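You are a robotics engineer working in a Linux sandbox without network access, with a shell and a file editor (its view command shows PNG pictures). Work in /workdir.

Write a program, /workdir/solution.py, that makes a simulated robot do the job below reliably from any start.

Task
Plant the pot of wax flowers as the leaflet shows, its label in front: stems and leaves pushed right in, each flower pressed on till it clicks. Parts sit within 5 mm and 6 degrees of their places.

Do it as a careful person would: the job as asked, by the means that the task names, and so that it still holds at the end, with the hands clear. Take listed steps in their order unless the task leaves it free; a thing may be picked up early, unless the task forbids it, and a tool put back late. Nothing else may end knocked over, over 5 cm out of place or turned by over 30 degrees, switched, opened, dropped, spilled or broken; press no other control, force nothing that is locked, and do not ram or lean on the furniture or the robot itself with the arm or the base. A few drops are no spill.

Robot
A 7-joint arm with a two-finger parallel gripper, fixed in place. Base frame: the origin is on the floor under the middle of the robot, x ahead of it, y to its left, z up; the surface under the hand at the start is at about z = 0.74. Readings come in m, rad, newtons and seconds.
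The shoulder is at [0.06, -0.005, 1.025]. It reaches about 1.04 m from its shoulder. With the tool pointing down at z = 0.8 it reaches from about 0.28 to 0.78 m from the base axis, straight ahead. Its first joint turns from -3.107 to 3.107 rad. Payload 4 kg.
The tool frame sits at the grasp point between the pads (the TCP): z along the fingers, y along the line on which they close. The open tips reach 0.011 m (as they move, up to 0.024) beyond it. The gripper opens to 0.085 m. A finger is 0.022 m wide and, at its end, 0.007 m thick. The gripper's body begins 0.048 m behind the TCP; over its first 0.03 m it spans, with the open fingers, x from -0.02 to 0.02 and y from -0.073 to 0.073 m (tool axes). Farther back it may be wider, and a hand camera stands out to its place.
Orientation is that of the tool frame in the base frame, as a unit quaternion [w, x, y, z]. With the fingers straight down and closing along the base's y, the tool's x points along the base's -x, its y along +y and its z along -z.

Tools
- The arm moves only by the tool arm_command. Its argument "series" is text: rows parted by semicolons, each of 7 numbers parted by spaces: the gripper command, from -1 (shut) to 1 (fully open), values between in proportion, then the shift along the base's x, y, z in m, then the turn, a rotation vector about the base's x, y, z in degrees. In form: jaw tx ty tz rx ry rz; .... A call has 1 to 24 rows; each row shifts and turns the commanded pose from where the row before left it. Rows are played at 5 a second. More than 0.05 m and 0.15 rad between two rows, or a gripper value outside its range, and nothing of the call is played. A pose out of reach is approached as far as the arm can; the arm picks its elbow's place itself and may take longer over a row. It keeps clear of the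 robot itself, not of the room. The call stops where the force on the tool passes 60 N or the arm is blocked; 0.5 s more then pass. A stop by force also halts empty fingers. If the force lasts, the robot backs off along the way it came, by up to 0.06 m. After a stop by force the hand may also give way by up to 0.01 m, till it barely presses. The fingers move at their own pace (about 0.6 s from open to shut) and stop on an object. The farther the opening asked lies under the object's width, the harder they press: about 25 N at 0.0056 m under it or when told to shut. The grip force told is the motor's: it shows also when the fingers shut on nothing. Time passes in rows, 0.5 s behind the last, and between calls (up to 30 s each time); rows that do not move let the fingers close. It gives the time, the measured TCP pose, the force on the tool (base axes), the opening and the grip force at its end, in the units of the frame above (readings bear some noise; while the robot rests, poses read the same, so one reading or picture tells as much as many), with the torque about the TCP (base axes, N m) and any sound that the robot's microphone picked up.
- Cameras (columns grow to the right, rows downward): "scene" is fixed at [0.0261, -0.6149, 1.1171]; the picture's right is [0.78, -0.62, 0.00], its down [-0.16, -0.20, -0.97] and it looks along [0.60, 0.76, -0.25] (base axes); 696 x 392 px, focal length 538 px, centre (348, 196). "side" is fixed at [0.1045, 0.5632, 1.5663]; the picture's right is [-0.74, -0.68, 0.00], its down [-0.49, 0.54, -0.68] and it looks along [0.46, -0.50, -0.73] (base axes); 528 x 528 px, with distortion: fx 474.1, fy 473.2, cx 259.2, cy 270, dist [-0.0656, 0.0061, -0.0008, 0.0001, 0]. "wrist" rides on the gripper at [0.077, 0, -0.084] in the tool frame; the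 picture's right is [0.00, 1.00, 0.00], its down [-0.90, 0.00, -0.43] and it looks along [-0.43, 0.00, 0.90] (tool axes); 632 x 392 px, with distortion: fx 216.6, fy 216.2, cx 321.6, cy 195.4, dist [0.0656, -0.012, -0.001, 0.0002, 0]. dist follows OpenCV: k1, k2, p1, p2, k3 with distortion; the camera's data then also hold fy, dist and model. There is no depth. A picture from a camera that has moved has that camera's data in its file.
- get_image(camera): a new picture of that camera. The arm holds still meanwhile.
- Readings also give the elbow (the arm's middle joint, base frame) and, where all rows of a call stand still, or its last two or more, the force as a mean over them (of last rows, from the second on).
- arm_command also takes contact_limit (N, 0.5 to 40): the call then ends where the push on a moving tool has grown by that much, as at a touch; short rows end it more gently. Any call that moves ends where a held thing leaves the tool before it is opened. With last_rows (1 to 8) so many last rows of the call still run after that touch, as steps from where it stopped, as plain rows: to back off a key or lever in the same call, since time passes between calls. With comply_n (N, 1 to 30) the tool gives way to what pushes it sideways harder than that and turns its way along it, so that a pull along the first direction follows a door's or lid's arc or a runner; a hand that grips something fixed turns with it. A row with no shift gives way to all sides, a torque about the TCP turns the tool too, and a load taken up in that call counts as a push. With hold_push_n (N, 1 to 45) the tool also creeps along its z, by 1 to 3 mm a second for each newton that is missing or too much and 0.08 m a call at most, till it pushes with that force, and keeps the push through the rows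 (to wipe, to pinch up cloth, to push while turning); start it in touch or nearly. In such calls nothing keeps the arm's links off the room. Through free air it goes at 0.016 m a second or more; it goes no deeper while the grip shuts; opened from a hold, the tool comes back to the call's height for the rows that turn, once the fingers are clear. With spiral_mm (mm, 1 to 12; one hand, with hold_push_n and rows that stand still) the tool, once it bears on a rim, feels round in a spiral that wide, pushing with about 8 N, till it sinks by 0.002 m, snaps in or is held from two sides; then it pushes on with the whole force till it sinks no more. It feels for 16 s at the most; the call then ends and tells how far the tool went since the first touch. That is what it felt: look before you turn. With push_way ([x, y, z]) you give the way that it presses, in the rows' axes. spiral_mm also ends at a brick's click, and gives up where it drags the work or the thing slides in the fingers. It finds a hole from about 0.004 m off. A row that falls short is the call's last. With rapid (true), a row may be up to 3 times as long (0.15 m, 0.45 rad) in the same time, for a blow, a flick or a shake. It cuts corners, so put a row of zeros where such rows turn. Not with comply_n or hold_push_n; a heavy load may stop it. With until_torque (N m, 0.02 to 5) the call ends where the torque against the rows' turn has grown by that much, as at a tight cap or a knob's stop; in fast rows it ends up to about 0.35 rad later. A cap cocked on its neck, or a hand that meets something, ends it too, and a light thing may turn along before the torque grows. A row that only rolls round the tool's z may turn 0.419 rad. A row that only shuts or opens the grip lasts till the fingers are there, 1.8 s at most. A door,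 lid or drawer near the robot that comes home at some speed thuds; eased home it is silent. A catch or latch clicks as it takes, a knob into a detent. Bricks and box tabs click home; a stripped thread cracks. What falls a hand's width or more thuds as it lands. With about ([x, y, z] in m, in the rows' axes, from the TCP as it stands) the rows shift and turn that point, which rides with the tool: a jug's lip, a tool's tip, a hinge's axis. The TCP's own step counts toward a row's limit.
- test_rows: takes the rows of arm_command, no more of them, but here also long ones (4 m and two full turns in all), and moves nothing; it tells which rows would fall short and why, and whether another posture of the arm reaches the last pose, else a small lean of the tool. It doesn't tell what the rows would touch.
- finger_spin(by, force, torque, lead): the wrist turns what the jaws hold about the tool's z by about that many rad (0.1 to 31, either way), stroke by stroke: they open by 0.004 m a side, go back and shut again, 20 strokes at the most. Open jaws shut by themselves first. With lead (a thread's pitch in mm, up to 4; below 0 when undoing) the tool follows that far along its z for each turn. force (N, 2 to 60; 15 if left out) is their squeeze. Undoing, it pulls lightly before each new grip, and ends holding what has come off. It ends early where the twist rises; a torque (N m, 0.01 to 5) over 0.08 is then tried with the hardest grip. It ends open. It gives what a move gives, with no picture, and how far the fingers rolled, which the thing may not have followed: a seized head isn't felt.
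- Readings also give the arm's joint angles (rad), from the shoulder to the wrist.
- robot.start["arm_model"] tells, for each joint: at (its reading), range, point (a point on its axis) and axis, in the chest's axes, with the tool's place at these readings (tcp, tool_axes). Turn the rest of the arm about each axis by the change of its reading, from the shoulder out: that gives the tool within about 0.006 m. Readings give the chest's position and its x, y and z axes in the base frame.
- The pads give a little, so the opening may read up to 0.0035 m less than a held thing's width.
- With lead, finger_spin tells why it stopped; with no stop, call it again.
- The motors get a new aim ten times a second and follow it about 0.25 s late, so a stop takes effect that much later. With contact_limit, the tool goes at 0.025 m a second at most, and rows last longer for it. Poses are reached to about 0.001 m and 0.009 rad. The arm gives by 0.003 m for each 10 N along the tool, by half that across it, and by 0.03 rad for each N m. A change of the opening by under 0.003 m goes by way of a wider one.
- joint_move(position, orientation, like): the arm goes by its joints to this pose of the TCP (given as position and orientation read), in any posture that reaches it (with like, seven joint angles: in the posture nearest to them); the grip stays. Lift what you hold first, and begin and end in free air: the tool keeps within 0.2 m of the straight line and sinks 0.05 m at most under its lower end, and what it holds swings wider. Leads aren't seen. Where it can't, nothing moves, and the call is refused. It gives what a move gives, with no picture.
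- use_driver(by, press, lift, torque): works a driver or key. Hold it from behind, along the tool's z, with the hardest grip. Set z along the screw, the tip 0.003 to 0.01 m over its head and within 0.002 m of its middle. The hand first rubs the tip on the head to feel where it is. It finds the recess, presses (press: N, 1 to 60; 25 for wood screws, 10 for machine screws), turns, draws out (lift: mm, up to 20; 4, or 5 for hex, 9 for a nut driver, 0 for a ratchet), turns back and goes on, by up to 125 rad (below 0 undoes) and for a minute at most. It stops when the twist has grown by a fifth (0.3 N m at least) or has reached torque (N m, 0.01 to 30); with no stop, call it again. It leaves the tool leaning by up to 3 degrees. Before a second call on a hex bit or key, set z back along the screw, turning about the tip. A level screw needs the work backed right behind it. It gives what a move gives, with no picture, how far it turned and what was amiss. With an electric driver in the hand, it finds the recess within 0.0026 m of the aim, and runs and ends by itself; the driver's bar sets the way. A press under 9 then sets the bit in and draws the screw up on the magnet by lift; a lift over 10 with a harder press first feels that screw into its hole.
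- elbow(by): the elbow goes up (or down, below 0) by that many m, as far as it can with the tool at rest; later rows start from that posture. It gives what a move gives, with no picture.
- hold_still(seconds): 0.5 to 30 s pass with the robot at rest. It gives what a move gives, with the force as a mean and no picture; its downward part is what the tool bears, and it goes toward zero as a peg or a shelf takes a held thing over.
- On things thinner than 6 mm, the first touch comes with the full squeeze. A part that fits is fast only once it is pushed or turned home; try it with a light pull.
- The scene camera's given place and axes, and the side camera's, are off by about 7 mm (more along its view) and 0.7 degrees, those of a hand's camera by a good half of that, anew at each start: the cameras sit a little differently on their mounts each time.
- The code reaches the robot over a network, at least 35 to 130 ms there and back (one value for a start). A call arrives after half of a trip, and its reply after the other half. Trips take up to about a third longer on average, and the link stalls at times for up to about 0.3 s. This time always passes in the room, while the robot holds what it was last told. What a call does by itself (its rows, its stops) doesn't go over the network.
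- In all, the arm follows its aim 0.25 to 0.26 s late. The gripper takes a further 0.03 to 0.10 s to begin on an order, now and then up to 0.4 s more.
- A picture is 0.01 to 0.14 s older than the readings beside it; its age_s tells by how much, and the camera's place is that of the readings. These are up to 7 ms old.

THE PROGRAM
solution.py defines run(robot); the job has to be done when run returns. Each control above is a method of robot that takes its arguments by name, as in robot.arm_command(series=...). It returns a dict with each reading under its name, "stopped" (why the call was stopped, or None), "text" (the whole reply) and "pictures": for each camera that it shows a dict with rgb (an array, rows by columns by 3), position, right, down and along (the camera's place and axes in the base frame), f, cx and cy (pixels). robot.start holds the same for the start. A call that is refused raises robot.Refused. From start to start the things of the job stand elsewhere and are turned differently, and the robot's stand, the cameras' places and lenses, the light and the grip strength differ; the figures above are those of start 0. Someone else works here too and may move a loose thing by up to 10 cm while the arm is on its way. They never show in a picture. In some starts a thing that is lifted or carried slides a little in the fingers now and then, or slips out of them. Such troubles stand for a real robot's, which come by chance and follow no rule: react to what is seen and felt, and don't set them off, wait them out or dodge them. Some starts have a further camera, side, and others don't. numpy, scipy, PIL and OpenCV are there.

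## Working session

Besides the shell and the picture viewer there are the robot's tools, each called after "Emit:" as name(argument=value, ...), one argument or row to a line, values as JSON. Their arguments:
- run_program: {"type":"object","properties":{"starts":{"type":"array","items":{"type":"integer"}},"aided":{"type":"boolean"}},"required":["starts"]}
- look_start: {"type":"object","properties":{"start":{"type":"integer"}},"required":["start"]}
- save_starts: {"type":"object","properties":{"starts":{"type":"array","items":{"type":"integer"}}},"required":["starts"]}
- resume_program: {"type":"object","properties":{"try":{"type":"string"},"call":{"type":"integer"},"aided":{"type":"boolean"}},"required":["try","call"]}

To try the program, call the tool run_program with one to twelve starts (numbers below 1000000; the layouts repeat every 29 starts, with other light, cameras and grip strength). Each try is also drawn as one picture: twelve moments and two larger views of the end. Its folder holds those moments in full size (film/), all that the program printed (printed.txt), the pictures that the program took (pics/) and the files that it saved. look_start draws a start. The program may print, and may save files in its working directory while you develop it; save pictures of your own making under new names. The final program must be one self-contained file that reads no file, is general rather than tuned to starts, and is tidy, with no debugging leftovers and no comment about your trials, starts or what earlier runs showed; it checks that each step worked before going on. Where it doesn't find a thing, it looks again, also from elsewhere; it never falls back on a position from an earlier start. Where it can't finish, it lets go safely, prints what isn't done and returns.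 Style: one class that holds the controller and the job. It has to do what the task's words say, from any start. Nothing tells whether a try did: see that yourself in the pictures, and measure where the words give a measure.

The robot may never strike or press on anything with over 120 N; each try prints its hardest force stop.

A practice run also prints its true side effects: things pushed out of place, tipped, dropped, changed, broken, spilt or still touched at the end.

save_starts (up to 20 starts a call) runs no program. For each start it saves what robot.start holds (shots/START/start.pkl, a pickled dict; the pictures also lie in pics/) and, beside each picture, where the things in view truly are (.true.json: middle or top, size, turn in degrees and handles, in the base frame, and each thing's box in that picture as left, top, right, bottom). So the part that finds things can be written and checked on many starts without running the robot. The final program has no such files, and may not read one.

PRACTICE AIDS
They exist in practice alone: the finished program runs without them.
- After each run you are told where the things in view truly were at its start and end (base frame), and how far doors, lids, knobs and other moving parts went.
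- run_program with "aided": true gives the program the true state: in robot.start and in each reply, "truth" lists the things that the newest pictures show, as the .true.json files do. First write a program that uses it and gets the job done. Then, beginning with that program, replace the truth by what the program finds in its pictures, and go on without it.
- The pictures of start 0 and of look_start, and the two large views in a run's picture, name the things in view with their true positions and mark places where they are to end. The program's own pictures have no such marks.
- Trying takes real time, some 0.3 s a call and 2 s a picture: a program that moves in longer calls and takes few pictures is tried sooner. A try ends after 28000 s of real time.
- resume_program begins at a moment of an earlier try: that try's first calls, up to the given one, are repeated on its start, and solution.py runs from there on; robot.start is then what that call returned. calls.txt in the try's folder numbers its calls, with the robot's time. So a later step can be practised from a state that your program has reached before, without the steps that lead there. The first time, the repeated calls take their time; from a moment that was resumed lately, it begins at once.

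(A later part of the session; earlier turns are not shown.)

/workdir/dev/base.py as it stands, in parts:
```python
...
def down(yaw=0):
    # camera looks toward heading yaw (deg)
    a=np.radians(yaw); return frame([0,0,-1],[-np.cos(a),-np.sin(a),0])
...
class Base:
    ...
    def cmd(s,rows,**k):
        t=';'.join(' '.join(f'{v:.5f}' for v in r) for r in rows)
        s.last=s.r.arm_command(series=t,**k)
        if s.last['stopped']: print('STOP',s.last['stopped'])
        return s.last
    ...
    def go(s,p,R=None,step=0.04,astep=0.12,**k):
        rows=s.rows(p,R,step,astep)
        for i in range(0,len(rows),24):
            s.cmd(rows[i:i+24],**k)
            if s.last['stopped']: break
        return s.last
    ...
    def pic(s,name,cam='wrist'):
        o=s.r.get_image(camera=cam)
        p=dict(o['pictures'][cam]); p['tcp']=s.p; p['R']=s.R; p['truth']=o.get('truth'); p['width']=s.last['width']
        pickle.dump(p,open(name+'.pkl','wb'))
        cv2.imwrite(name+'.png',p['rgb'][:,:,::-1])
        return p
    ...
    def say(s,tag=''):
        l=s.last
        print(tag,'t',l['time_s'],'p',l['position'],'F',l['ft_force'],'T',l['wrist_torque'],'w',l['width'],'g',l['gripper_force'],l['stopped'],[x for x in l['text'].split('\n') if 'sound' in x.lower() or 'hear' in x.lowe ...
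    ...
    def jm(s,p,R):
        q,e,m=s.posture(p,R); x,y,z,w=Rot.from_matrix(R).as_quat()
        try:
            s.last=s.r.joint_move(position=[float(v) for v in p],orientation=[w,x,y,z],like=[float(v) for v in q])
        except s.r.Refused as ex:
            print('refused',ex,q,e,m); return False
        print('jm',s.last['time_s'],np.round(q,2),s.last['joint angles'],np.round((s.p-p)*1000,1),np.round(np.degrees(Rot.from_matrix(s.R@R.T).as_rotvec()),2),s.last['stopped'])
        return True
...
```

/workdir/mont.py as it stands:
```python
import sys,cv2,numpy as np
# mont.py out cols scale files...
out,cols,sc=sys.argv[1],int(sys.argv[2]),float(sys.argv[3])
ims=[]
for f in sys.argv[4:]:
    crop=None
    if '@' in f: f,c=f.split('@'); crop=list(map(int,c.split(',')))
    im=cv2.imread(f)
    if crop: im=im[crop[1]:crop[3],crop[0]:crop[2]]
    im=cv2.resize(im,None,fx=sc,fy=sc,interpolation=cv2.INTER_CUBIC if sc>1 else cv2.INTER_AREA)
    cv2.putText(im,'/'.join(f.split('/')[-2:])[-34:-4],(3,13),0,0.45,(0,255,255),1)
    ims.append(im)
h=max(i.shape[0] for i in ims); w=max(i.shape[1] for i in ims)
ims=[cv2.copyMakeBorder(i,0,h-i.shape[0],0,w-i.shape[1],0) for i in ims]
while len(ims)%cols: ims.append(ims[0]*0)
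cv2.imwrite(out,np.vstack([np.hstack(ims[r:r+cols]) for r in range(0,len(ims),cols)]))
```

Emit:
run_program(
  starts=[0],
)

```text
start 0: the program ran to its end; ended at 85 s after 60 calls; force stops 0; side effects: none; picture: runs/006_start0/film.png
truly, at the start (base frame, m): clay flower pot middle [0.576, 0.153, 0.777], turned -96.0 degrees; short stem middle [0.621, 0.352, 0.789], turned -95.0 degrees; short stem middle [0.617, 0.303, 0.789], turned -95.0 degrees; medium stem middle [0.679, 0.372, 0.806], turned -95.0 degrees; medium stem middle [0.675, 0.322, 0.806], turned -95.0 degrees; long stem middle [0.686, 0.422, 0.824], turned -95.0 degrees; leaf pick middle [0.654, -0.102, 0.745], turned 61.0 degrees; leaf pick middle [0.505, 0.278, 0.745], turned -61.0 degrees; pink peony head middle [0.689, -0.192, 0.755], turned -148.0 degrees; blue blossom head middle [0.462, -0.034, 0.752], turned -27.0 degrees; orange succulent head middle [0.608, -0.008, 0.755], turned -24.0 degrees; white daisy head middle [0.584, -0.197, 0.75], turned 113.0 degrees; red rose head middle [0.452, 0.059, 0.759], turned -106.0 degrees; dried moss pack middle [0.86, -0.33, 0.785], turned -95.0 degrees
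truly, at the end (base frame, m): clay flower pot middle [0.574, 0.154, 0.777], turned -112.0 degrees; short stem middle [0.621, 0.352, 0.789], turned -95.0 degrees; short stem middle [0.617, 0.303, 0.789], turned -95.0 degrees; medium stem middle [0.679, 0.372, 0.806], turned -95.0 degrees; medium stem middle [0.675, 0.322, 0.806], turned -95.0 degrees; long stem middle [0.686, 0.422, 0.824], turned -95.0 degrees; leaf pick middle [0.654, -0.102, 0.745], turned 61.0 degrees; leaf pick middle [0.505, 0.278, 0.745], turned -61.0 degrees; pink peony head middle [0.689, -0.192, 0.755], turned -148.0 degrees; blue blossom head middle [0.462, -0.034, 0.752], turned -27.0 degrees; orange succulent head middle [0.608, -0.008, 0.755], turned -24.0 degrees; white daisy head middle [0.584, -0.197, 0.75], turned 113.0 degrees; red rose head middle [0.452, 0.059, 0.759], turned -106.0 degrees; stem holder middle [0.649, 0.35, 0.756], turned -95.0 degrees; flower pot leaflet middle [0.869, 0.11, 0.873], turned -90.0 degrees
2] [ 0.2  0.2 -0.5] [-0.23  0.    0.34] None
v0 t 38.8 [-0.7  0.5  0.2] [-0.02  0.08 -0.51] [0.552, 0.756, 0.443, 1.414, -0.346, 1.051, -2.145]
v t 39.9 [-1.   0.2  0.5] [ 0.03 -0.02 -0.25] [0.552, 0.754, 0.443, 1.415, -0.346, 1.051, -2.142]
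v0 t 42.0 [-0.4 -2.5 -1.2] [ 0.06 -0.26  0.03] [0.705, 0.826, 0.403, 1.4, -0.03, 1.019, -1.792]
v t 43.1 [-0.2 -2.1 -0.7] [ 0.16 -0.5   0.06] [0.705, 0.824, 0.403, 1.4, -0.031, 1.019, -1.794]
v0 t 45.4 [-0.7  0.1  0.1] [-0.26  0.04 -0.12] [0.223, 0.771, 0.01, 1.325, -0.147, 1.152, -0.852]
v t 46.5 [-0.9  0.4  0.3] [-0.16  0.   -0.13] [0.223, 0.771, 0.009, 1.326, -0.148, 1.15, -0.848]
v0 t 48.8 [0.5 0.9 1.2] [-0.14  0.25  0.09] [0.585, 0.56, 0.239, 2.053, 0.335, 0.143, -0.728]
v t 49.9 [0.5 1.2 0.7] [-0.22  0.36 -0.05] [0.586, 0.562, 0.239, 2.051, 0.333, 0.143, -0.728]
v0 t 52.0 [-0.1 -1.  -0.1] [0.23 0.   0.24] [0.04, 0.731, -0.4, 1.477, 0.309, 0.995, 0.185]
v t 53.1 [-0.3 -1.  -0.5] [0.23 0.   0.13] [0.042, 0.731, -0.398, 1.477, 0.309, 0.995, 0.183]
v0 t 55.2 [ 0.2  1.5 -0.1] [ 0.26 -0.14  0.04] [0.185, 0.855, -0.445, 1.265, 0.546, 1.292, 0.668]
v t 56.3 [-0.1  1.4 -0.5] [ 0.26 -0.16 -0.12] [0.185, 0.855, -0.445, 1.267, 0.545, 1.29, 0.667]
v0 t 58.8 [-0.9 -2.1  0.7] [ 0.28 -0.1   0.04] [-0.377, 1.103, -0.897, 1.206, 0.368, 1.239, 1.742]
v t 59.9 [-1.  -2.1  0.4] [ 0.1  -0.09 -0.2 ] [-0.377, 1.101, -0.895, 1.206, 0.368, 1.239, 1.738]
v0 t 62.1 [0.7 0.8 0.6] [-0.27 -0.09  0.31] [-0.129, 0.857, -0.826, 1.456, 0.754, 1.108, 1.768]
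v t 63.2 [0.8 0.9 0.4] [-0.23  0.02  0.2 ] [-0.129, 0.857, -0.826, 1.454, 0.752, 1.11, 1.768]
STOP stopped in row 13: the force on the tool changed by as much as was asked; the commanded pose now lies on the row's line, as far along as the tool got
touch t 71.3 p [0.5762, 0.152, 0.8203] F [-0.9, -1.0, 1.5] T [-0.02, 0.01, -0.03] w 0.0816 g 0.5 stopped in row 13: the force on the tool changed by as much as was asked; the commanded pose now lies on the row's line, as far along as the tool got []
grip t 74.0 p [0.5759, 0.1523, 0.8284] F [0.2, -0.6, -0.6] T [0.0, 0.02, -0.01] w 0.0665 g 0.1 None []
turn t 75.9 p [0.5768, 0.1532, 0.83] F [-0.2, 0.0, 1.9] T [0.01, 0.01, 0.16] w 0.0665 g 0.8 None []
turn t 77.7 p [0.5781, 0.1515, 0.8314] F [2.0, -2.1, 4.8] T [-0.12, 0.02, 0.02] w 0.0668 g 2.2 None []
turn t 79.5 p [0.5769, 0.1519, 0.8305] F [1.2, -0.8, 5.3] T [-0.21, 0.04, 0.1] w 0.0669 g 1.4 None []
pull t 81.6 p [0.5061, 0.1527, 0.8298] F [1.5, -2.1, 2.4] T [0.06, -0.1, -0.06] w 0.0669 g 1.3 None []
```

```bash
cd /workdir; r=$(ls -d runs/*/ | tail -1); cat ${r}printed.txt | head -22;  python3 mont.py pics/a.png 3 1.7 $r/g*.png@150,0,550,392
```

```text
jm 8.2 [-0.83  0.27 -0.01  1.96  0.    0.92  0.14] [-0.806, 0.267, 0.019, 1.958, -0.007, 0.916, 0.155] [ 0.6  0.3 -0.3] [ 0.07 -0.15 -0.03] None
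h t 9.3 [ 0.6  0.3 -0.3] [ 0.11 -0.04 -0.03] [-0.806, 0.267, 0.019, 1.957, -0.009, 0.916, 0.155]
jm 19.8 [-0.83  0.27 -0.01  1.96  0.    0.92  1.72] [-0.852, 0.269, -0.038, 1.957, 0.012, 0.916, 1.702] [0.1 0.1 0. ] [-0.1  -0.05 -0.05] None
h t 20.9 [0.2 0.2 0. ] [-0.1  -0.05 -0.2 ] [-0.852, 0.269, -0.038, 1.957, 0.012, 0.916, 1.702]
jm 34.6 [ 0.22  0.38 -0.    1.54  0.    1.23 -0.22] [0.201, 0.38, -0.035, 1.536, 0.017, 1.227, -0.232] [ 0.2  0.2 -0.5] [-0.23  0.    0.34] None
v0 t 38.8 [-0.7  0.5  0.2] [-0.02  0.08 -0.51] [0.552, 0.756, 0.443, 1.414, -0.346, 1.051, -2.145]
v t 39.9 [-1.   0.2  0.5] [ 0.03 -0.02 -0.25] [0.552, 0.754, 0.443, 1.415, -0.346, 1.051, -2.142]
v0 t 42.0 [-0.4 -2.5 -1.2] [ 0.06 -0.26  0.03] [0.705, 0.826, 0.403, 1.4, -0.03, 1.019, -1.792]
v t 43.1 [-0.2 -2.1 -0.7] [ 0.16 -0.5   0.06] [0.705, 0.824, 0.403, 1.4, -0.031, 1.019, -1.794]
v0 t 45.4 [-0.7  0.1  0.1] [-0.26  0.04 -0.12] [0.223, 0.771, 0.01, 1.325, -0.147, 1.152, -0.852]
v t 46.5 [-0.9  0.4  0.3] [-0.16  0.   -0.13] [0.223, 0.771, 0.009, 1.326, -0.148, 1.15, -0.848]
v0 t 48.8 [0.5 0.9 1.2] [-0.14  0.25  0.09] [0.585, 0.56, 0.239, 2.053, 0.335, 0.143, -0.728]
v t 49.9 [0.5 1.2 0.7] [-0.22  0.36 -0.05] [0.586, 0.562, 0.239, 2.051, 0.333, 0.143, -0.728]
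v0 t 52.0 [-0.1 -1.  -0.1] [0.23 0.   0.24] [0.04, 0.731, -0.4, 1.477, 0.309, 0.995, 0.185]
v t 53.1 [-0.3 -1.  -0.5] [0.23 0.   0.13] [0.042, 0.731, -0.398, 1.477, 0.309, 0.995, 0.183]
v0 t 55.2 [ 0.2  1.5 -0.1] [ 0.26 -0.14  0.04] [0.185, 0.855, -0.445, 1.265, 0.546, 1.292, 0.668]
v t 56.3 [-0.1  1.4 -0.5] [ 0.26 -0.16 -0.12] [0.185, 0.855, -0.445, 1.267, 0.545, 1.29, 0.667]
v0 t 58.8 [-0.9 -2.1  0.7] [ 0.28 -0.1   0.04] [-0.377, 1.103, -0.897, 1.206, 0.368, 1.239, 1.742]
v t 59.9 [-1.  -2.1  0.4] [ 0.1  -0.09 -0.2 ] [-0.377, 1.101, -0.895, 1.206, 0.368, 1.239, 1.738]
v0 t 62.1 [0.7 0.8 0.6] [-0.27 -0.09  0.31] [-0.129, 0.857, -0.826, 1.456, 0.754, 1.108, 1.768]
v t 63.2 [0.8 0.9 0.4] [-0.23  0.02  0.2 ] [-0.129, 0.857, -0.826, 1.454, 0.752, 1.11, 1.768]
STOP stopped in row 13: the force on the tool changed by as much as was asked; the commanded pose now lies on the row's line, as far along as the tool got[ WARN:0@0.006] global loadsave.cpp:275 findDecoder imread_('runs/006_start0//g*.png'): can't open/read file: check file path/integrity
Traceback (most recent call last):
  File "/workdir/mont.py", line 9, in <module>
    if crop: im=im[crop[1]:crop[3],crop[0]:crop[2]]
                ~~^^^^^^^^^^^^^^^^^^^^^^^^^^^^^^^^^
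TypeError: 'NoneType' object is not subscriptable
```

View /workdir/pics/a.png

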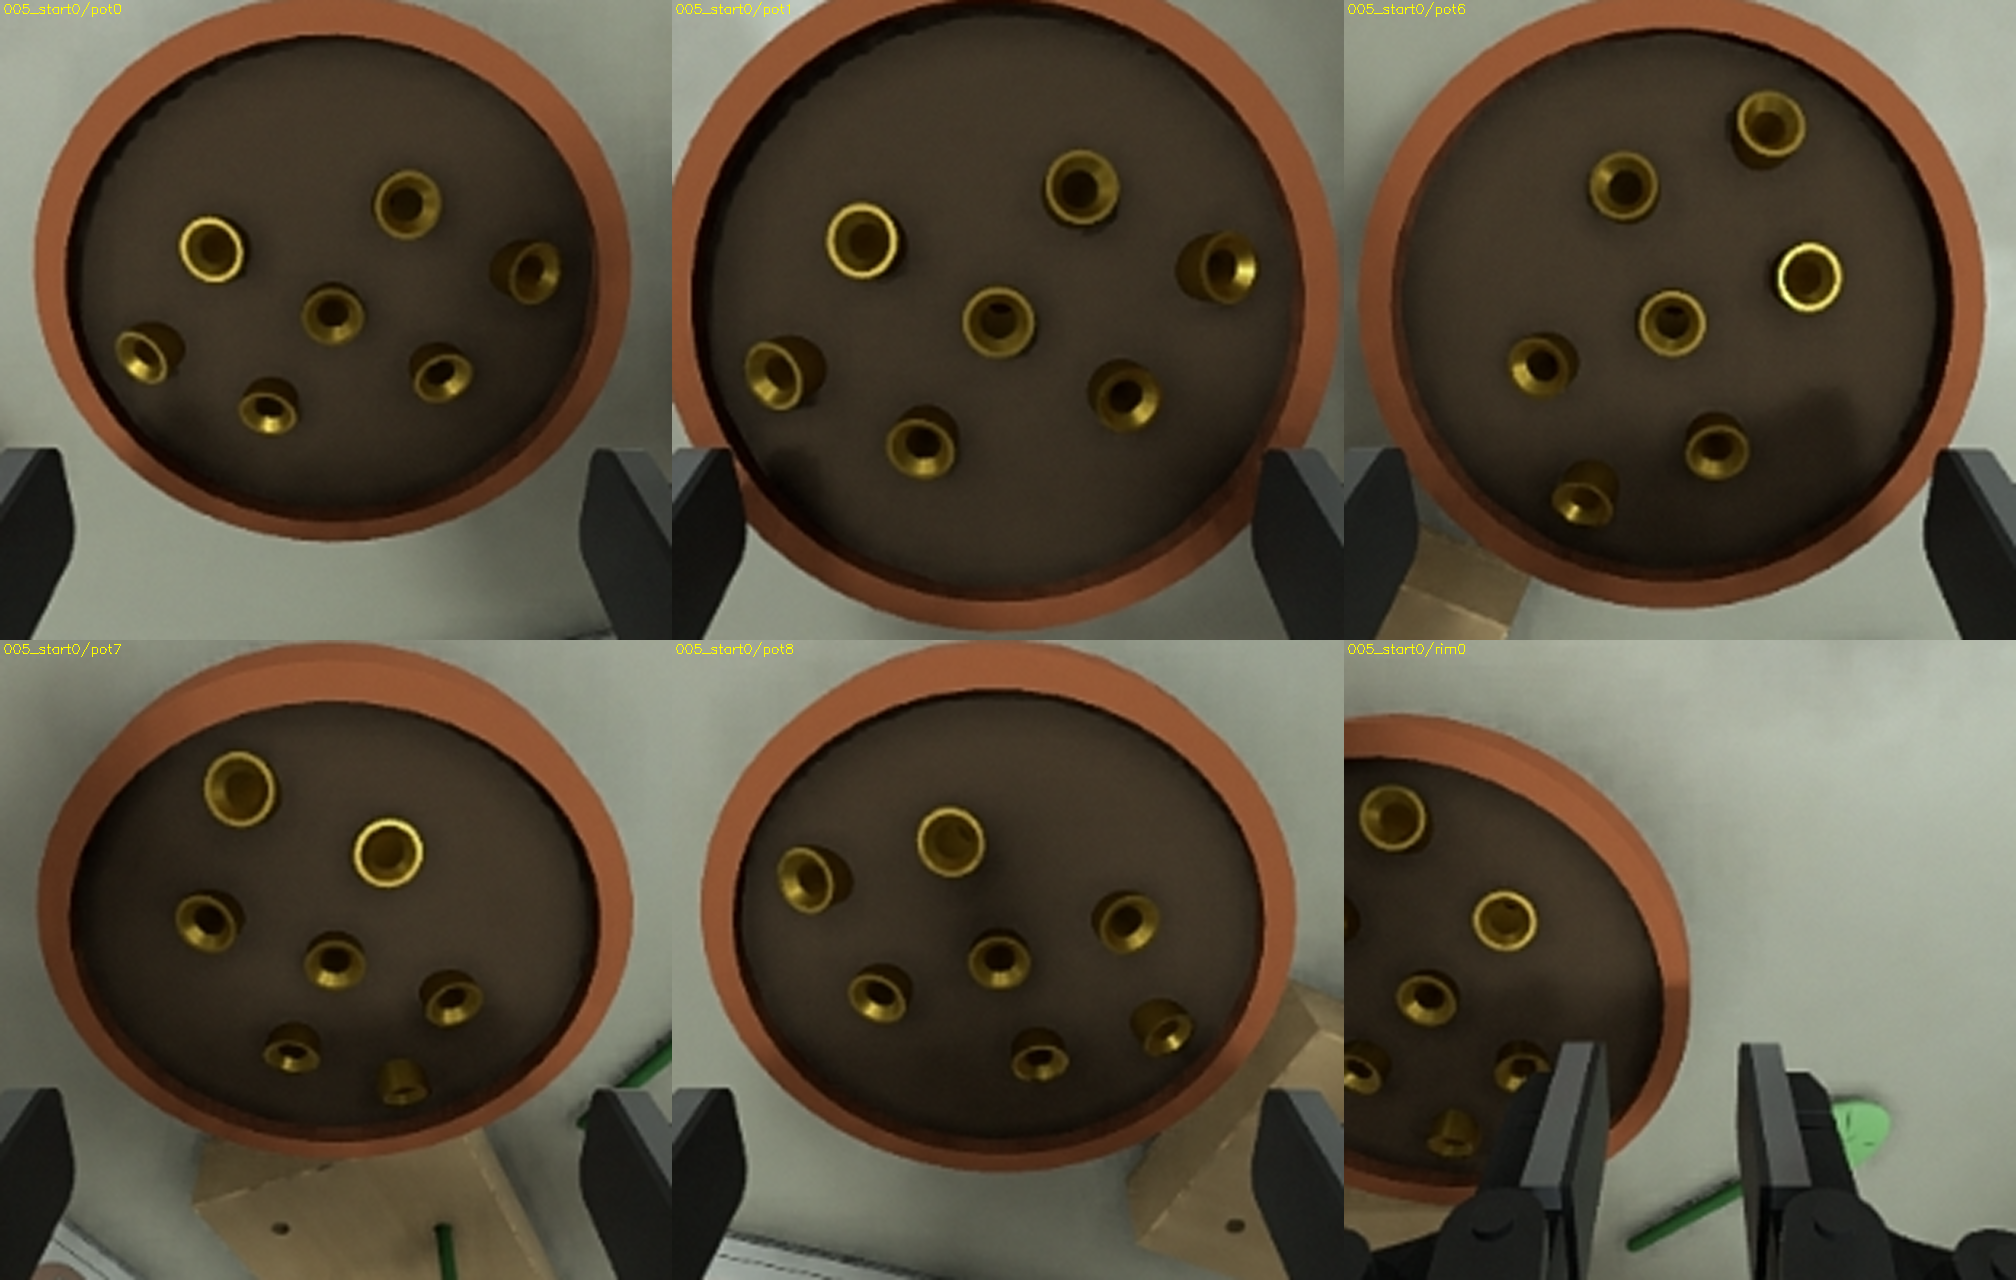

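```bash
cd /workdir; r=runs/006_start0; ls -la $r | head -50; ls $r/pics | tr '\n' ' '; cat $r/pics/0*wrist.json | tail -c 600
```

```text
total 23404
drwxr-xr-x 4 agent agent    4096 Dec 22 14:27 .
drwxr-xr-x 6 agent agent    4096 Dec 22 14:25 ..
-rw-r--r-- 1 agent agent    1254 Jan  1  1970 calls.txt
-rw-r--r-- 1 agent agent  744054 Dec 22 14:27 end.pkl
-rw-r--r-- 1 agent agent  294595 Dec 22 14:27 end.png
drwxr-xr-x 2 agent agent    4096 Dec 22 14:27 film
-rw-r--r-- 1 agent agent 1288079 Jan  1  1970 film.png
-rw-r--r-- 1 agent agent  819210 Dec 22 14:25 g0_-1.pkl
-rw-r--r-- 1 agent agent  352732 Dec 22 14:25 g0_-1.png
-rw-r--r-- 1 agent agent  819210 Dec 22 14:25 g0_0.pkl
-rw-r--r-- 1 agent agent  352249 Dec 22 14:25 g0_0.png
-rw-r--r-- 1 agent agent  819210 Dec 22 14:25 g0_1.pkl
-rw-r--r-- 1 agent agent  351968 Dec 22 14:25 g0_1.png
-rw-r--r-- 1 agent agent  819210 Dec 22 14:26 g1_-1.pkl
-rw-r--r-- 1 agent agent  350036 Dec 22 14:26 g1_-1.png
-rw-r--r-- 1 agent agent  819210 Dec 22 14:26 g1_0.pkl
-rw-r--r-- 1 agent agent  350614 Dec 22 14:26 g1_0.png
-rw-r--r-- 1 agent agent  819210 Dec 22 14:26 g1_1.pkl
-rw-r--r-- 1 agent agent  347937 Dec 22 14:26 g1_1.png
-rw-r--r-- 1 agent agent  744054 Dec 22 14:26 over.pkl
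-rw-r--r-- 1 agent agent  291154 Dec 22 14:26 over.png
drwxr-xr-x 2 agent agent    4096 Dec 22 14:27 pics
-rw-r--r-- 1 agent agent  744054 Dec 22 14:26 pot0.pkl
-rw-r--r-- 1 agent agent  302004 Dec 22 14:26 pot0.png
-rw-r--r-- 1 agent agent  744054 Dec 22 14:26 pot1.pkl
-rw-r--r-- 1 agent agent  305688 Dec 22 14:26 pot1.png
-rw-r--r-- 1 agent agent  744054 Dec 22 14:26 pot2.pkl
-rw-r--r-- 1 agent agent  284942 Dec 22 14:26 pot2.png
-rw-r--r-- 1 agent agent  744054 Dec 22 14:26 pot3.pkl
-rw-r--r-- 1 agent agent  285068 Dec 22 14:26 pot3.png
-rw-r--r-- 1 agent agent  744054 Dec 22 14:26 pot4.pkl
-rw-r--r-- 1 agent agent  288261 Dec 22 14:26 pot4.png
-rw-r--r-- 1 agent agent  744054 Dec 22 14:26 pot5.pkl
-rw-r--r-- 1 agent agent  302975 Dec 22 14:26 pot5.png
-rw-r--r-- 1 agent agent  744054 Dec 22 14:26 pot6.pkl
-rw-r--r-- 1 agent agent  299010 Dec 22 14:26 pot6.png
-rw-r--r-- 1 agent agent  744054 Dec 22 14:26 pot7.pkl
-rw-r--r-- 1 agent agent  324712 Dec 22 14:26 pot7.png
-rw-r--r-- 1 agent agent    3080 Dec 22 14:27 printed.txt
-rw-r--r-- 1 agent agent  744054 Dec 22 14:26 rim1.pkl
-rw-r--r-- 1 agent agent  285948 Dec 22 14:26 rim1.png
-rw-r--r-- 1 agent agent  744054 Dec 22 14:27 rim2.pkl
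-rw-r--r-- 1 agent agent  279369 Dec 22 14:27 rim2.png
-rw-r--r-- 1 agent agent    6116 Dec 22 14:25 solution.py
-rw-r--r-- 1 agent agent  744054 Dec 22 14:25 w-1.pkl
-rw-r--r-- 1 agent agent  275767 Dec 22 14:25 w-1.png
-rw-r--r-- 1 agent agent  744054 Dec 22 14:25 w0.pkl
-rw-r--r-- 1 agent agent  283047 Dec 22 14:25 w0.png
-rw-r--r-- 1 agent agent  744054 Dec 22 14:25 w1.pkl
000_scene.json 000_scene.png 000_side.json 000_side.png 000_wrist.json 000_wrist.png 005_scene.json 005_scene.png 006_wrist.json 006_wrist.png 008_scene.json 008_scene.png 009_wrist.json 009_wrist.png 011_scene.json 011_scene.png 012_wrist.json 012_wrist.png 017_scene.json 017_scene.png 019_scene.json 019_scene.png 021_scene.json 021_scene.png 028_wrist.json 028_wrist.png 031_wrist.json 031_wrist.png 035_wrist.json 035_wrist.png 038_wrist.json 038_wrist.png 042_wrist.json 042_wrist.png 045_wrist.json 045_wrist.png 049_wrist.json 049_wrist.png 052_wrist.json 052_wrist.png 056_wrist.json 056_wrist.png 061_wrist.json 061_wrist.png 066_wrist.json 066_wrist.png 070_wrist.json 070_wrist.png 0002, 0], "model": "radial", "age_s": 0.029}{"position": [0.6242, 0.0939, 0.9141], "right": [-0.7768, -0.6297, 0.0056], "down": [-0.5681, 0.7045, 0.4256], "along": [-0.2719, 0.3274, -0.9049], "f": 216.6, "cx": 321.6, "cy": 195.4, "fy": 216.2, "dist": [0.0656, -0.012, -0.001, 0.0002, 0], "model": "radial", "age_s": 0.023}{"position": [0.5545, 0.0956, 1.0145], "right": [-0.7767, -0.6299, 0.0036], "down": [-0.5677, 0.7025, 0.4292], "along": [-0.2729, 0.3313, -0.9032], "f": 216.6, "cx": 321.6, "cy": 195.4, "fy": 216.2, "dist": [0.0656, -0.012, -0.001, 0.0002, 0], "model": "radial", "age_s": 0.031}
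```

```bash
cd /workdir; df -h . | tail -1; r=runs/006_start0; python3 mont.py pics/a.png 3 1.7 $r/g{0,1}_{1,0,-1}.png@150,0,550,392
```

```text
/dev/vda        252G  1.6G   80G   2% /
```

View /workdir/pics/a.png

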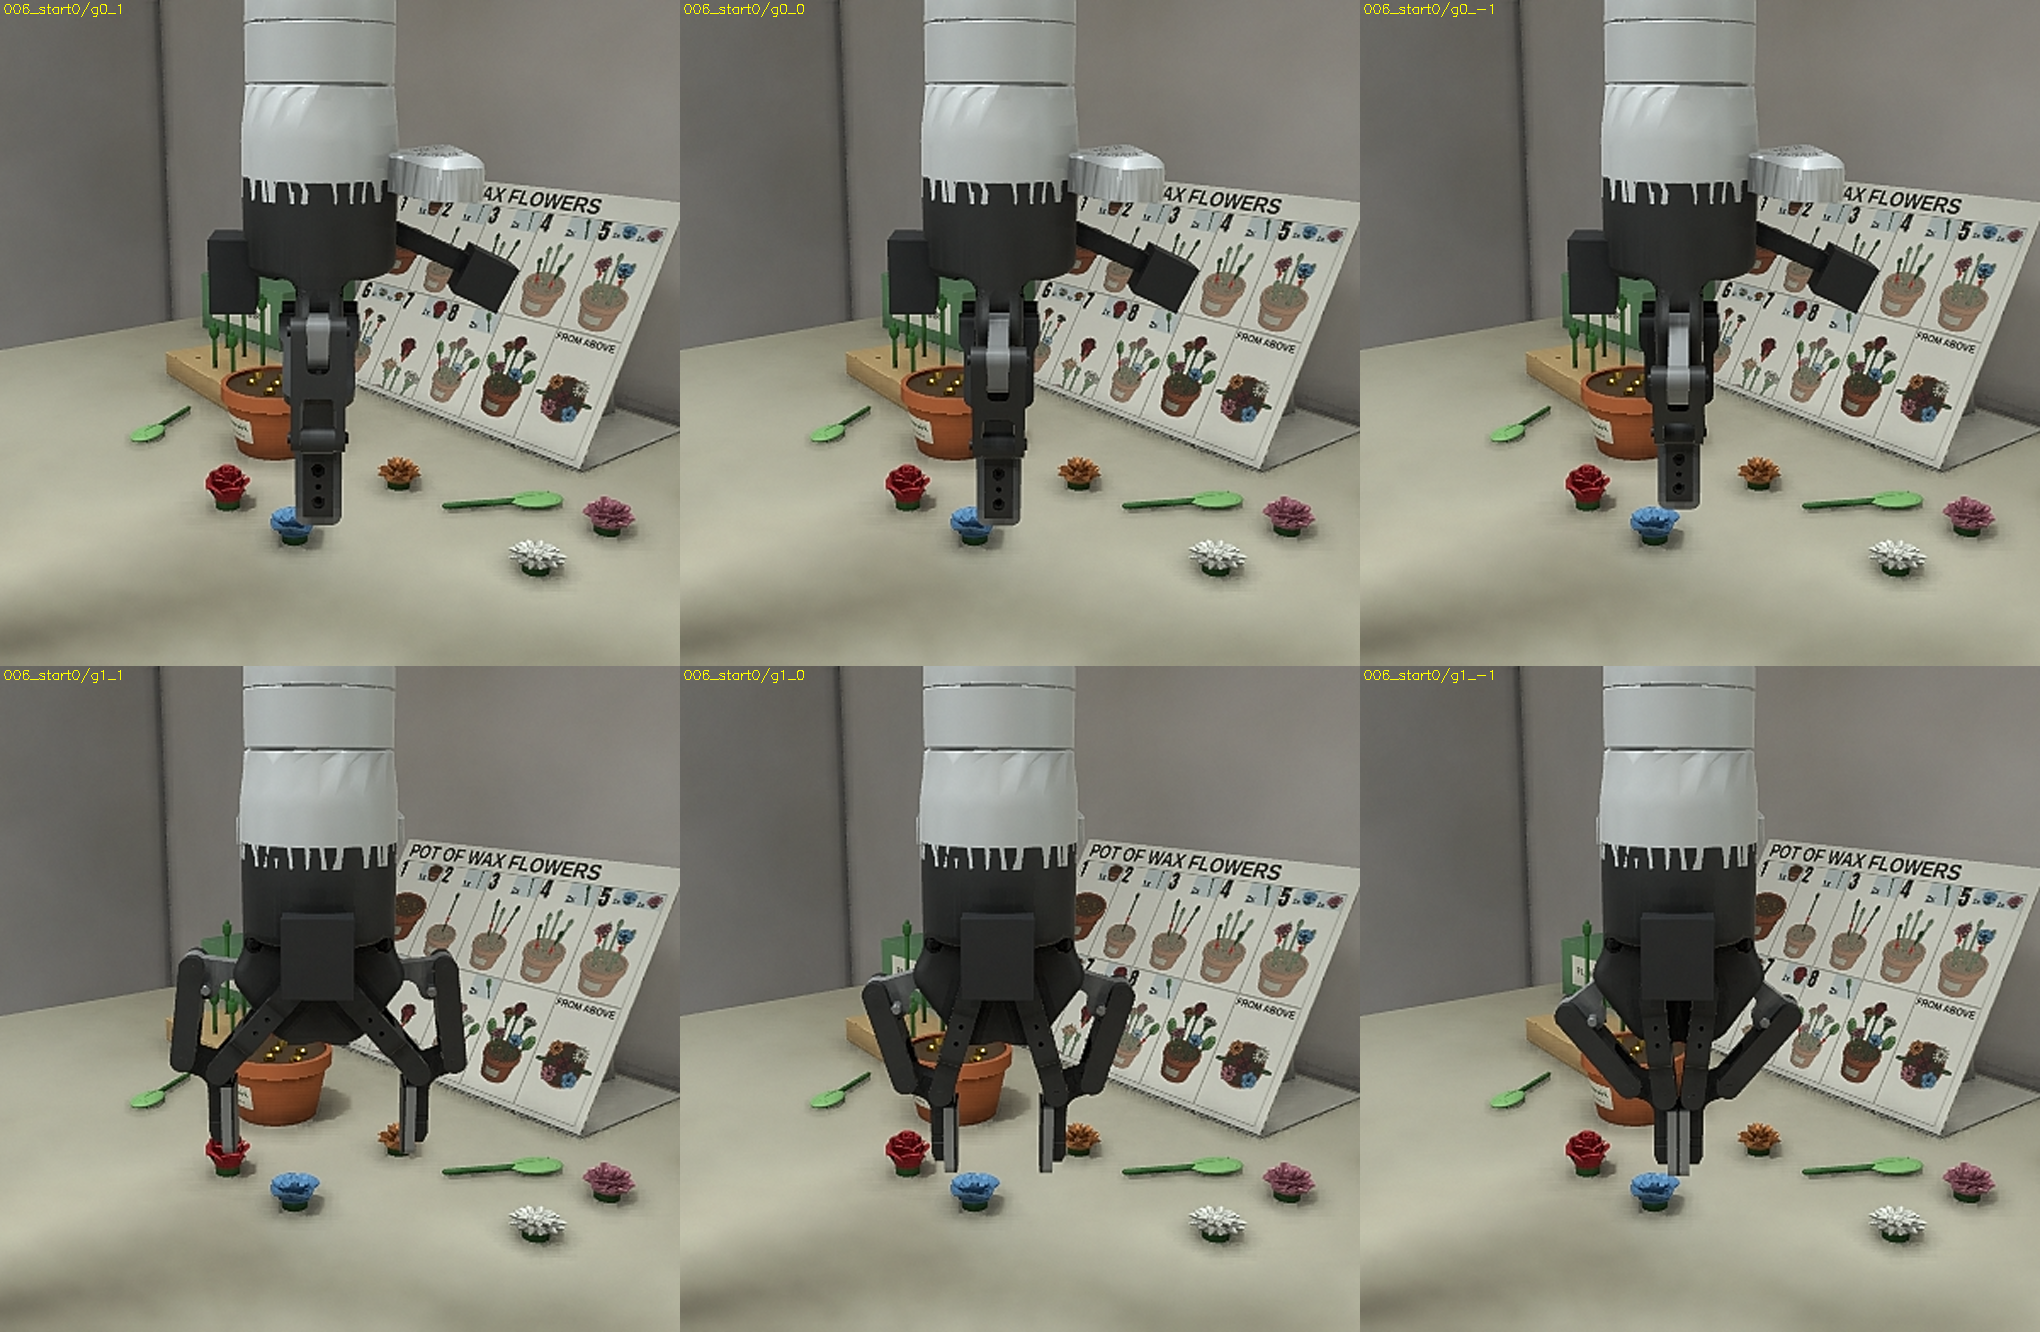

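```bash
cd /workdir; cat > dev/ba0.py <<'E'
import numpy as np,cv2,pickle,sys
from scipy.optimize import least_squares
from scipy.spatial.transform import Rotation as Rot
from scipy.ndimage import map_coordinates
np.set_printoptions(precision=4,suppress=True,linewidth=150)
V=[pickle.load(open(f'runs/006_start0/pot{i}.pkl','rb')) for i in range(8)]+[pickle.load(open(f'runs/005_start0/pot{i}.pkl','rb')) for i in (0,1,6,7,8)]
for v in V:
    Rc=np.array([v['right'],v['down'],v['along']]).T; u,_,w=np.linalg.svd(Rc); v['Rc']=u@w
    im=v['rgb'].astype(np.float32); v['y']=np.log(8+im[...,0]+im[...,1]); v['o']=im[...,0]-im[...,2]; v['o2']=im[...,0]-0.5*(im[...,1]+im[...,2])
def proj(v,P,c,d=np.zeros(3)):
    Rc=v['Rc']@Rot.from_rotvec(c[3:6]).as_matrix(); t=v['position']+v['Rc']@c[:3]+d
    X=(P-t)@Rc; x=X[:,0]/X[:,2]; y=X[:,1]/X[:,2]; k1,k2,p1,p2,k3=v['dist']; r=x*x+y*y; g=1+k1*r+k2*r*r
    xd=x*g+2*p1*x*y+p2*(r+2*x*x); yd=y*g+p1*(r+2*y*y)+2*p2*x*y
    return np.c_[v['f']*(1+c[6])*xd+v['cx'],v['fy']*(1+c[6])*yd+v['cy']]
def circle(c,n,r,N):
    n=n/np.linalg.norm(n); a=np.cross(n,[0.3,1,0.01]); a/=np.linalg.norm(a); b=np.cross(n,a); t=np.arange(N)*2*np.pi/N
    return c+r*(np.cos(t)[:,None]*a+np.sin(t)[:,None]*b)
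# pot frame: x to the right seen from the front, y to the back
S0=np.array([[0,0,0,0,0],[-.019,.019,0,-.15,.15],[.019,.019,0,.15,.15],[-.021,-.021,0,-.25,-.25],[.021,-.021,0,.25,-.25],[-.042,0,0,-.5,0],[.042,0,0,.5,0]],float)
x0=np.r_[np.zeros(7),0.576,0.153,0.815,0.0535,0.06,0.0063,S0.ravel(),np.zeros(3*len(V))]
Rp=Rot.from_euler('z',-96,degrees=True).as_matrix()
def model(x):
    c=x[7:10]; S=x[13:48].reshape(7,5)
    L=[(circle(c,np.array([0,0,1.]),x[10],72),'o2',1,c),(circle(c,np.array([0,0,1.]),x[11],72),'o2',-1,c)]
    for s in S:
        m=c+Rp@s[:3]; L.append((circle(m,Rp@[s[3],s[4],1],x[12],24),'y',-1,m))
    return L
x=x0.copy()
for it,rng in enumerate([6,5,4,3,2,2,1.5,1.5]):
    obs=[]
    for vi,v in enumerate(V):
        d=x[48+3*vi:51+3*vi]
        for li,(P,ch,sg,m) in enumerate(model(x)):
            u=proj(v,P,x,d); t=np.roll(u,-1,0)-np.roll(u,1,0); n=np.c_[t[:,1],-t[:,0]]; n/=np.linalg.norm(n,axis=1)[:,None]
            n*=np.sign(((u-u.mean(0))*n).sum(1))[:,None]
            if li>=2 and it<2: continue
            o=np.arange(-rng,rng+.01,.25); Q=u[:,None]+o[None,:,None]*n[:,None]
            f=lambda Q:map_coordinates(v[ch],[Q[...,1],Q[...,0]],order=1,mode='nearest')
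            g=sg*(f(Q+.6*n[:,None])-f(Q-.6*n[:,None])); k=g.argmax(1); ok=(k>0)&(k<len(o)-1)&(g.max(1)>(0.12 if ch=='y' else 8))
            w=(P-m); cam=v['position']-P
            if li==1: ok&=(w*cam).sum(1)<0.1*0.06*0.15   # far side only
            if li==0: ok&=(w*cam).sum(1)>-0.1*0.06*0.15
            ok&=~((u[:,1]>230)&(abs(u[:,0]-320)>72))
            obs.append((vi,li,ok,Q[np.arange(len(u)),k][ok],n[ok]))
    def res(x):
        L=model(x); r=[]
        for vi,li,ok,q,n in obs: r.append(((proj(V[vi],L[li][0][ok],x,x[48+3*vi:51+3*vi])-q)*n).sum(1))
        return np.concatenate(r+[x[:3]/.004,x[3:6]/.007,[x[6]/.01],x[48:]/.0003,(x[13:48]-x0[13:48])/np.tile([.01,.01,.01,.5,.5],7),(x[9:13]-x0[9:13])/.005])
    s=least_squares(res,x,loss='soft_l1',f_scale=.4,x_scale='jac',max_nfev=6); x=s.x
    print(it,np.median(abs(s.fun)),x[:13])
S=x[13:48].reshape(7,5); print(np.c_[S[:,:3]*1000,np.hypot(S[:,0],S[:,1])*1000,np.degrees(np.arctan2(S[:,1],S[:,0])),np.degrees(np.arctan(np.hypot(S[:,3],S[:,4]))),np.degrees(np.arctan2(S[:,4],S[:,3]))].round(1)); print((x[48:].reshape(-1,3)*1000).round(1).T)
ims=[]
for vi in (0,2,3,5):
    v=V[vi]; im=cv2.resize(v['rgb'][80:310,200:440,::-1],None,fx=4,fy=4,interpolation=cv2.INTER_CUBIC)
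    for P,*_ in model(x):
        for u in proj(v,P,x,x[48+3*vi:51+3*vi]): cv2.circle(im,tuple(np.round((u-[200,80]+.5)*4-.5).astype(int)),1,(255,255,0),-1)
    ims.append(im)
cv2.imwrite('pics/a.png',np.hstack(ims[1:3]))
E
time python3 dev/ba0.py
```

```text
0 0.5921057325794608 [ 0.0008  0.0004  0.0005 -0.0025  0.0055  0.0126  0.0026  0.5757  0.1531  0.8147  0.0541  0.0601  0.0063]
1 0.15899651970994433 [ 0.0009  0.0004  0.0006 -0.0023  0.0057 -0.0079  0.0038  0.5757  0.1534  0.8148  0.0541  0.0602  0.0063]
2 0.243463554280262 [ 0.0009  0.0004  0.0006 -0.0024  0.0058 -0.0086  0.0041  0.5757  0.1534  0.8147  0.054   0.0602  0.0064]
3 0.2250816837760469 [ 0.0009  0.0004  0.0006 -0.0024  0.0058 -0.0086  0.004   0.5758  0.1534  0.8147  0.0539  0.0602  0.0064]
4 0.17591364022739267 [ 0.0021  0.0006  0.0016  0.      0.0015 -0.0092  0.0032  0.5757  0.1539  0.8134  0.0542  0.0604  0.0065]
5 0.21127214482958429 [ 0.0028  0.0004  0.0045  0.0006 -0.0033 -0.0006 -0.0036  0.5757  0.1539  0.8126  0.0537  0.0598  0.0065]
6 0.2196989032936006 [ 0.0028  0.0003  0.0046  0.0004 -0.0033 -0.0008 -0.0031  0.5757  0.1539  0.8126  0.0536  0.0598  0.0065]
7 0.23769461115333057 [ 0.0028  0.0003  0.0046  0.0003 -0.0034 -0.0006 -0.0023  0.5757  0.1539  0.8126  0.0536  0.0597  0.0065]
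[[   0.    -0.    -1.1    0.    -4.9    3.9  142.8]
 [ -19.5   19.8   -1.1   27.8  134.6   16.5  137.9]
 [  19.8   19.5   -1.    27.8   44.6   14.2   55.2]
 [ -19.8  -19.6   -1.1   27.9 -135.3   15.  -145.6]
 [  19.6  -19.9   -0.9   27.9  -45.4   11.8  -42.9]
 [ -41.7    0.2   -1.1   41.7  179.7   28.1  179.8]
 [  41.8   -0.3   -0.9   41.8   -0.4   24.2    1.2]]
[[-0.1  0.   0.1  0.1 -0.1  0.1  0.   0.  -0.2 -0.  -0.1  0.3 -0. ]
 [ 0.   0.  -0.1 -0.   0.2 -0.   0.  -0.  -0.2 -0.1  0.   0.   0.3]
 [-0.  -0.   0.1 -0.2 -0.  -0.  -0.2 -0.1  0.1  0.2  0.1  0.1  0. ]]
real	0m10.633s
user	0m12.933s
sys	0m0.174s
```

View /workdir/pics/a.png

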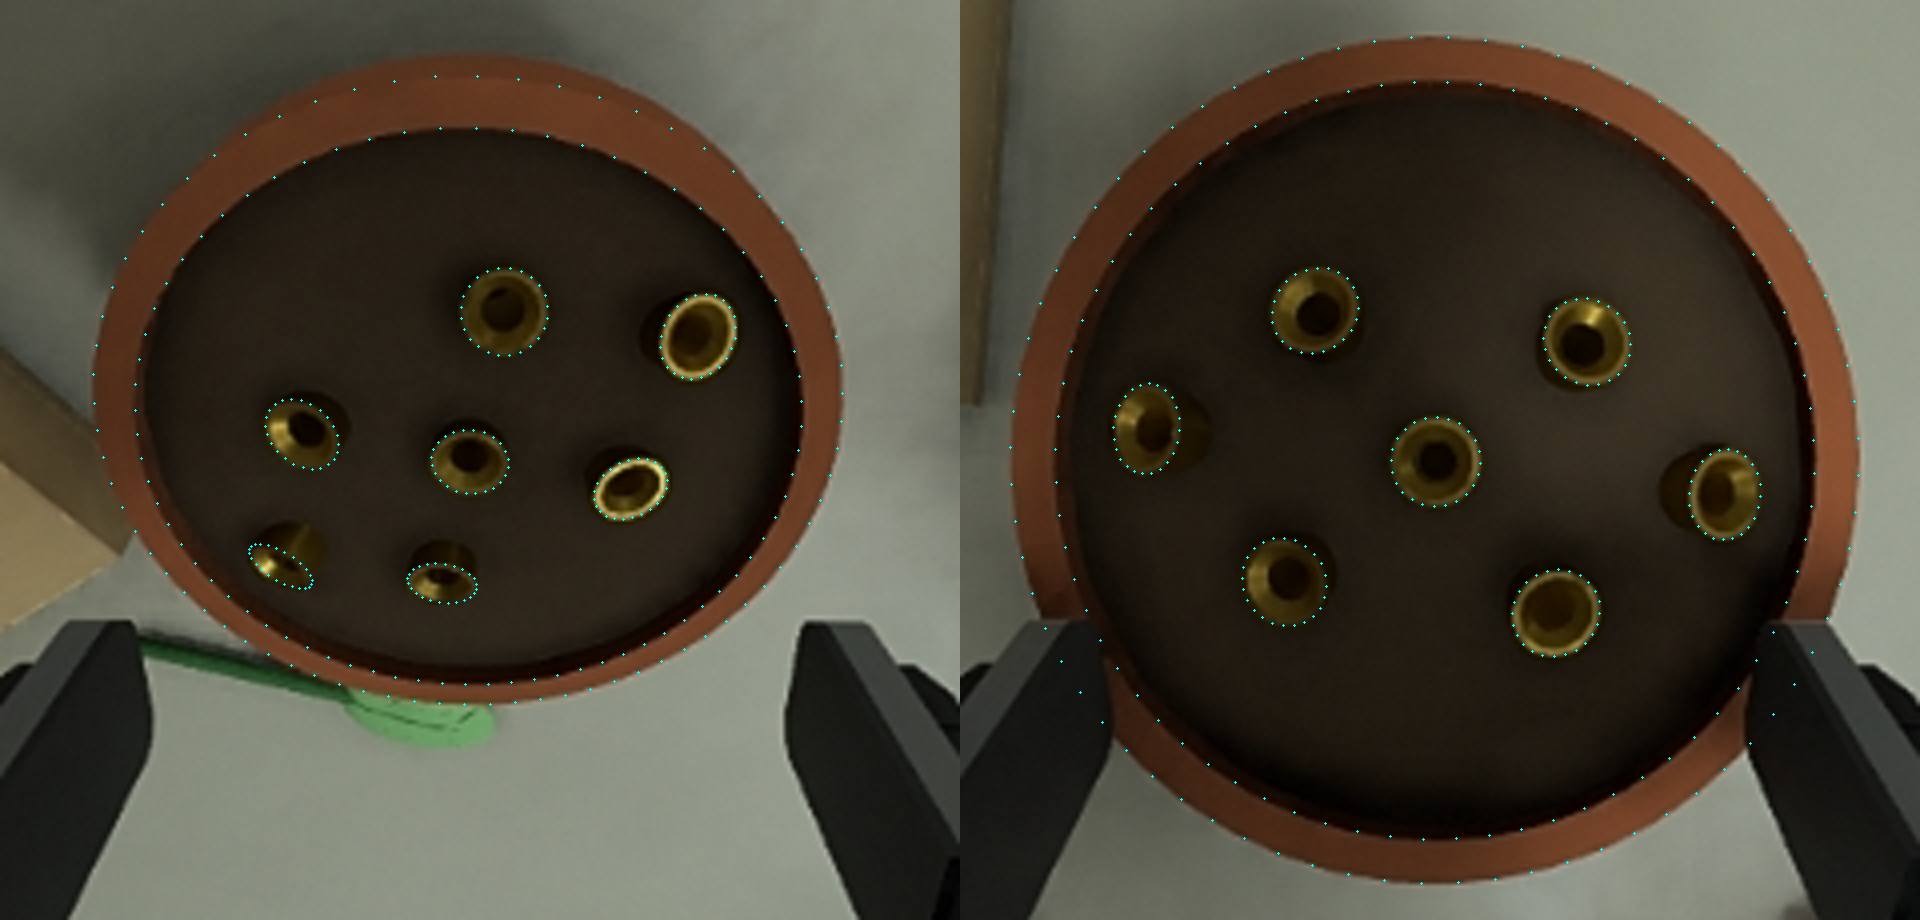

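```bash
cd /workdir; cat > dev/e4.py <<'E'
def run(robot):
    s=Base(robot)
    s.jm([0.5,0.1,1.0],down(180))
    p=np.array([0.5757,0.1539,0.87]); R=down(-96+180)
    s.jaw=0.2
    s.jm(p+[0,0,.05],R); s.go(p,R); s.go(p,R); s.pic('over')
    s.go(p-[0,0,0.06],R,step=0.005,contact_limit=4); s.say('touch')
    s.go(s.p+[0,0,0.001],R)
    for k in range(3):
        s.cmd([[s.jaw,0,0,0,0,0,5]]*6); s.say('turn')
    s.pic('rim2')
    s.cmd([[s.jaw,0,0,0,0,0,-4]]); s.go(s.p+[0,0,0.1]); s.pic('end'); 
E
cat dev/kin.py dev/base.py dev/e4.py > solution.py
```

```text
(no output)
```

Emit:
run_program(
  starts=[0],
)

```text
start 0: the program ran to its end; ended at 26 s after 14 calls; force stops 0; side effects: none; picture: runs/007_start0/film.png
truly, at the start (base frame, m): clay flower pot middle [0.576, 0.153, 0.777], turned -96.0 degrees; short stem middle [0.621, 0.352, 0.789], turned -95.0 degrees; short stem middle [0.617, 0.303, 0.789], turned -95.0 degrees; medium stem middle [0.679, 0.372, 0.806], turned -95.0 degrees; medium stem middle [0.675, 0.322, 0.806], turned -95.0 degrees; long stem middle [0.686, 0.422, 0.824], turned -95.0 degrees; leaf pick middle [0.654, -0.102, 0.745], turned 61.0 degrees; leaf pick middle [0.505, 0.278, 0.745], turned -61.0 degrees; pink peony head middle [0.689, -0.192, 0.755], turned -148.0 degrees; blue blossom head middle [0.462, -0.034, 0.752], turned -27.0 degrees; orange succulent head middle [0.608, -0.008, 0.755], turned -24.0 degrees; white daisy head middle [0.584, -0.197, 0.75], turned 113.0 degrees; red rose head middle [0.452, 0.059, 0.759], turned -106.0 degrees; dried moss pack middle [0.86, -0.33, 0.785], turned -95.0 degrees
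truly, at the end (base frame, m): clay flower pot middle [0.582, 0.141, 0.777], turned -64.0 degrees; short stem middle [0.621, 0.352, 0.789], turned -95.0 degrees; short stem middle [0.617, 0.303, 0.789], turned -95.0 degrees; medium stem middle [0.679, 0.372, 0.806], turned -95.0 degrees; medium stem middle [0.675, 0.322, 0.806], turned -95.0 degrees; long stem middle [0.686, 0.422, 0.824], turned -95.0 degrees; leaf pick middle [0.654, -0.102, 0.745], turned 61.0 degrees; leaf pick middle [0.505, 0.278, 0.745], turned -61.0 degrees; pink peony head middle [0.689, -0.192, 0.755], turned -148.0 degrees; blue blossom head middle [0.462, -0.034, 0.752], turned -27.0 degrees; orange succulent head middle [0.608, -0.008, 0.755], turned -24.0 degrees; white daisy head middle [0.584, -0.197, 0.75], turned 113.0 degrees; red rose head middle [0.452, 0.059, 0.759], turned -106.0 degrees; stem holder middle [0.649, 0.35, 0.756], turned -95.0 degrees; flower pot leaflet middle [0.869, 0.11, 0.873], turned -90.0 degrees
jm 7.2 [ 0.22  0.38 -0.    1.54  0.    1.23 -0.22] [0.195, 0.38, -0.04, 1.536, 0.021, 1.227, -0.239] [ 0.  -0.1 -0.3] [-0.34  0.    0.11] None
jm 12.9 [ 0.29  0.64 -0.    1.36  0.    1.14 -1.96] [0.312, 0.644, 0.047, 1.358, -0.033, 1.143, -1.939] [-0.4 -0.2 -0.1] [ 0.01  0.16 -0.16] None
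STOP stopped in row 11: the force on the tool changed by as much as was asked; the commanded pose now lies on the row's line, as far along as the tool got
touch t 17.9 p [0.5757, 0.1553, 0.8287] F [-0.8, -0.7, 0.6] T [0.02, 0.02, 0.02] w 0.051 g 0.2 stopped in row 11: the force on the tool changed by as much as was asked; the commanded pose now lies on the row's line, as far along as the tool got []
turn t 20.6 p [0.576, 0.1553, 0.8315] F [0.0, 1.8, 4.1] T [0.09, 0.03, -0.12] w 0.0517 g 1.2 None []
turn t 22.4 p [0.5749, 0.1549, 0.831] F [-2.7, 2.7, 3.2] T [0.05, 0.03, -0.1] w 0.0517 g 1.3 None []
turn t 24.2 p [0.5774, 0.1542, 0.8299] F [1.3, 1.3, -0.3] T [0.0, -0.02, 0.0] w 0.051 g 0.0 None []
```

```bash
cd /workdir; cat > dev/e4.py <<'E'
def run(robot):
    s=Base(robot)
    p=np.array([0.5757,0.1539,0.87]); R=down(-96+180)
    s.jaw=0.2
    s.jm(p+[0,0,.05],R); s.go(p,R); s.go(p,R)
    s.go(p-[0,0,0.06],R,step=0.005,contact_limit=4); s.say('touch')
    for k in range(4):
        s.cmd([[s.jaw,0,0,0,0,0,3]]*10,hold_push_n=8); s.say('turn')
    print(s.last['text'])
    s.pic('rim2')
    s.cmd([[s.jaw,-0.005,0,0,0,0,0]]*14,hold_push_n=8); s.say('pull')
    s.cmd([[s.jaw,0,0,0,0,0,-4]]); s.go(s.p+[0,0,0.1]); s.pic('end'); 
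E
cat dev/kin.py dev/base.py dev/e4.py > solution.py
```

```text
(no output)
```

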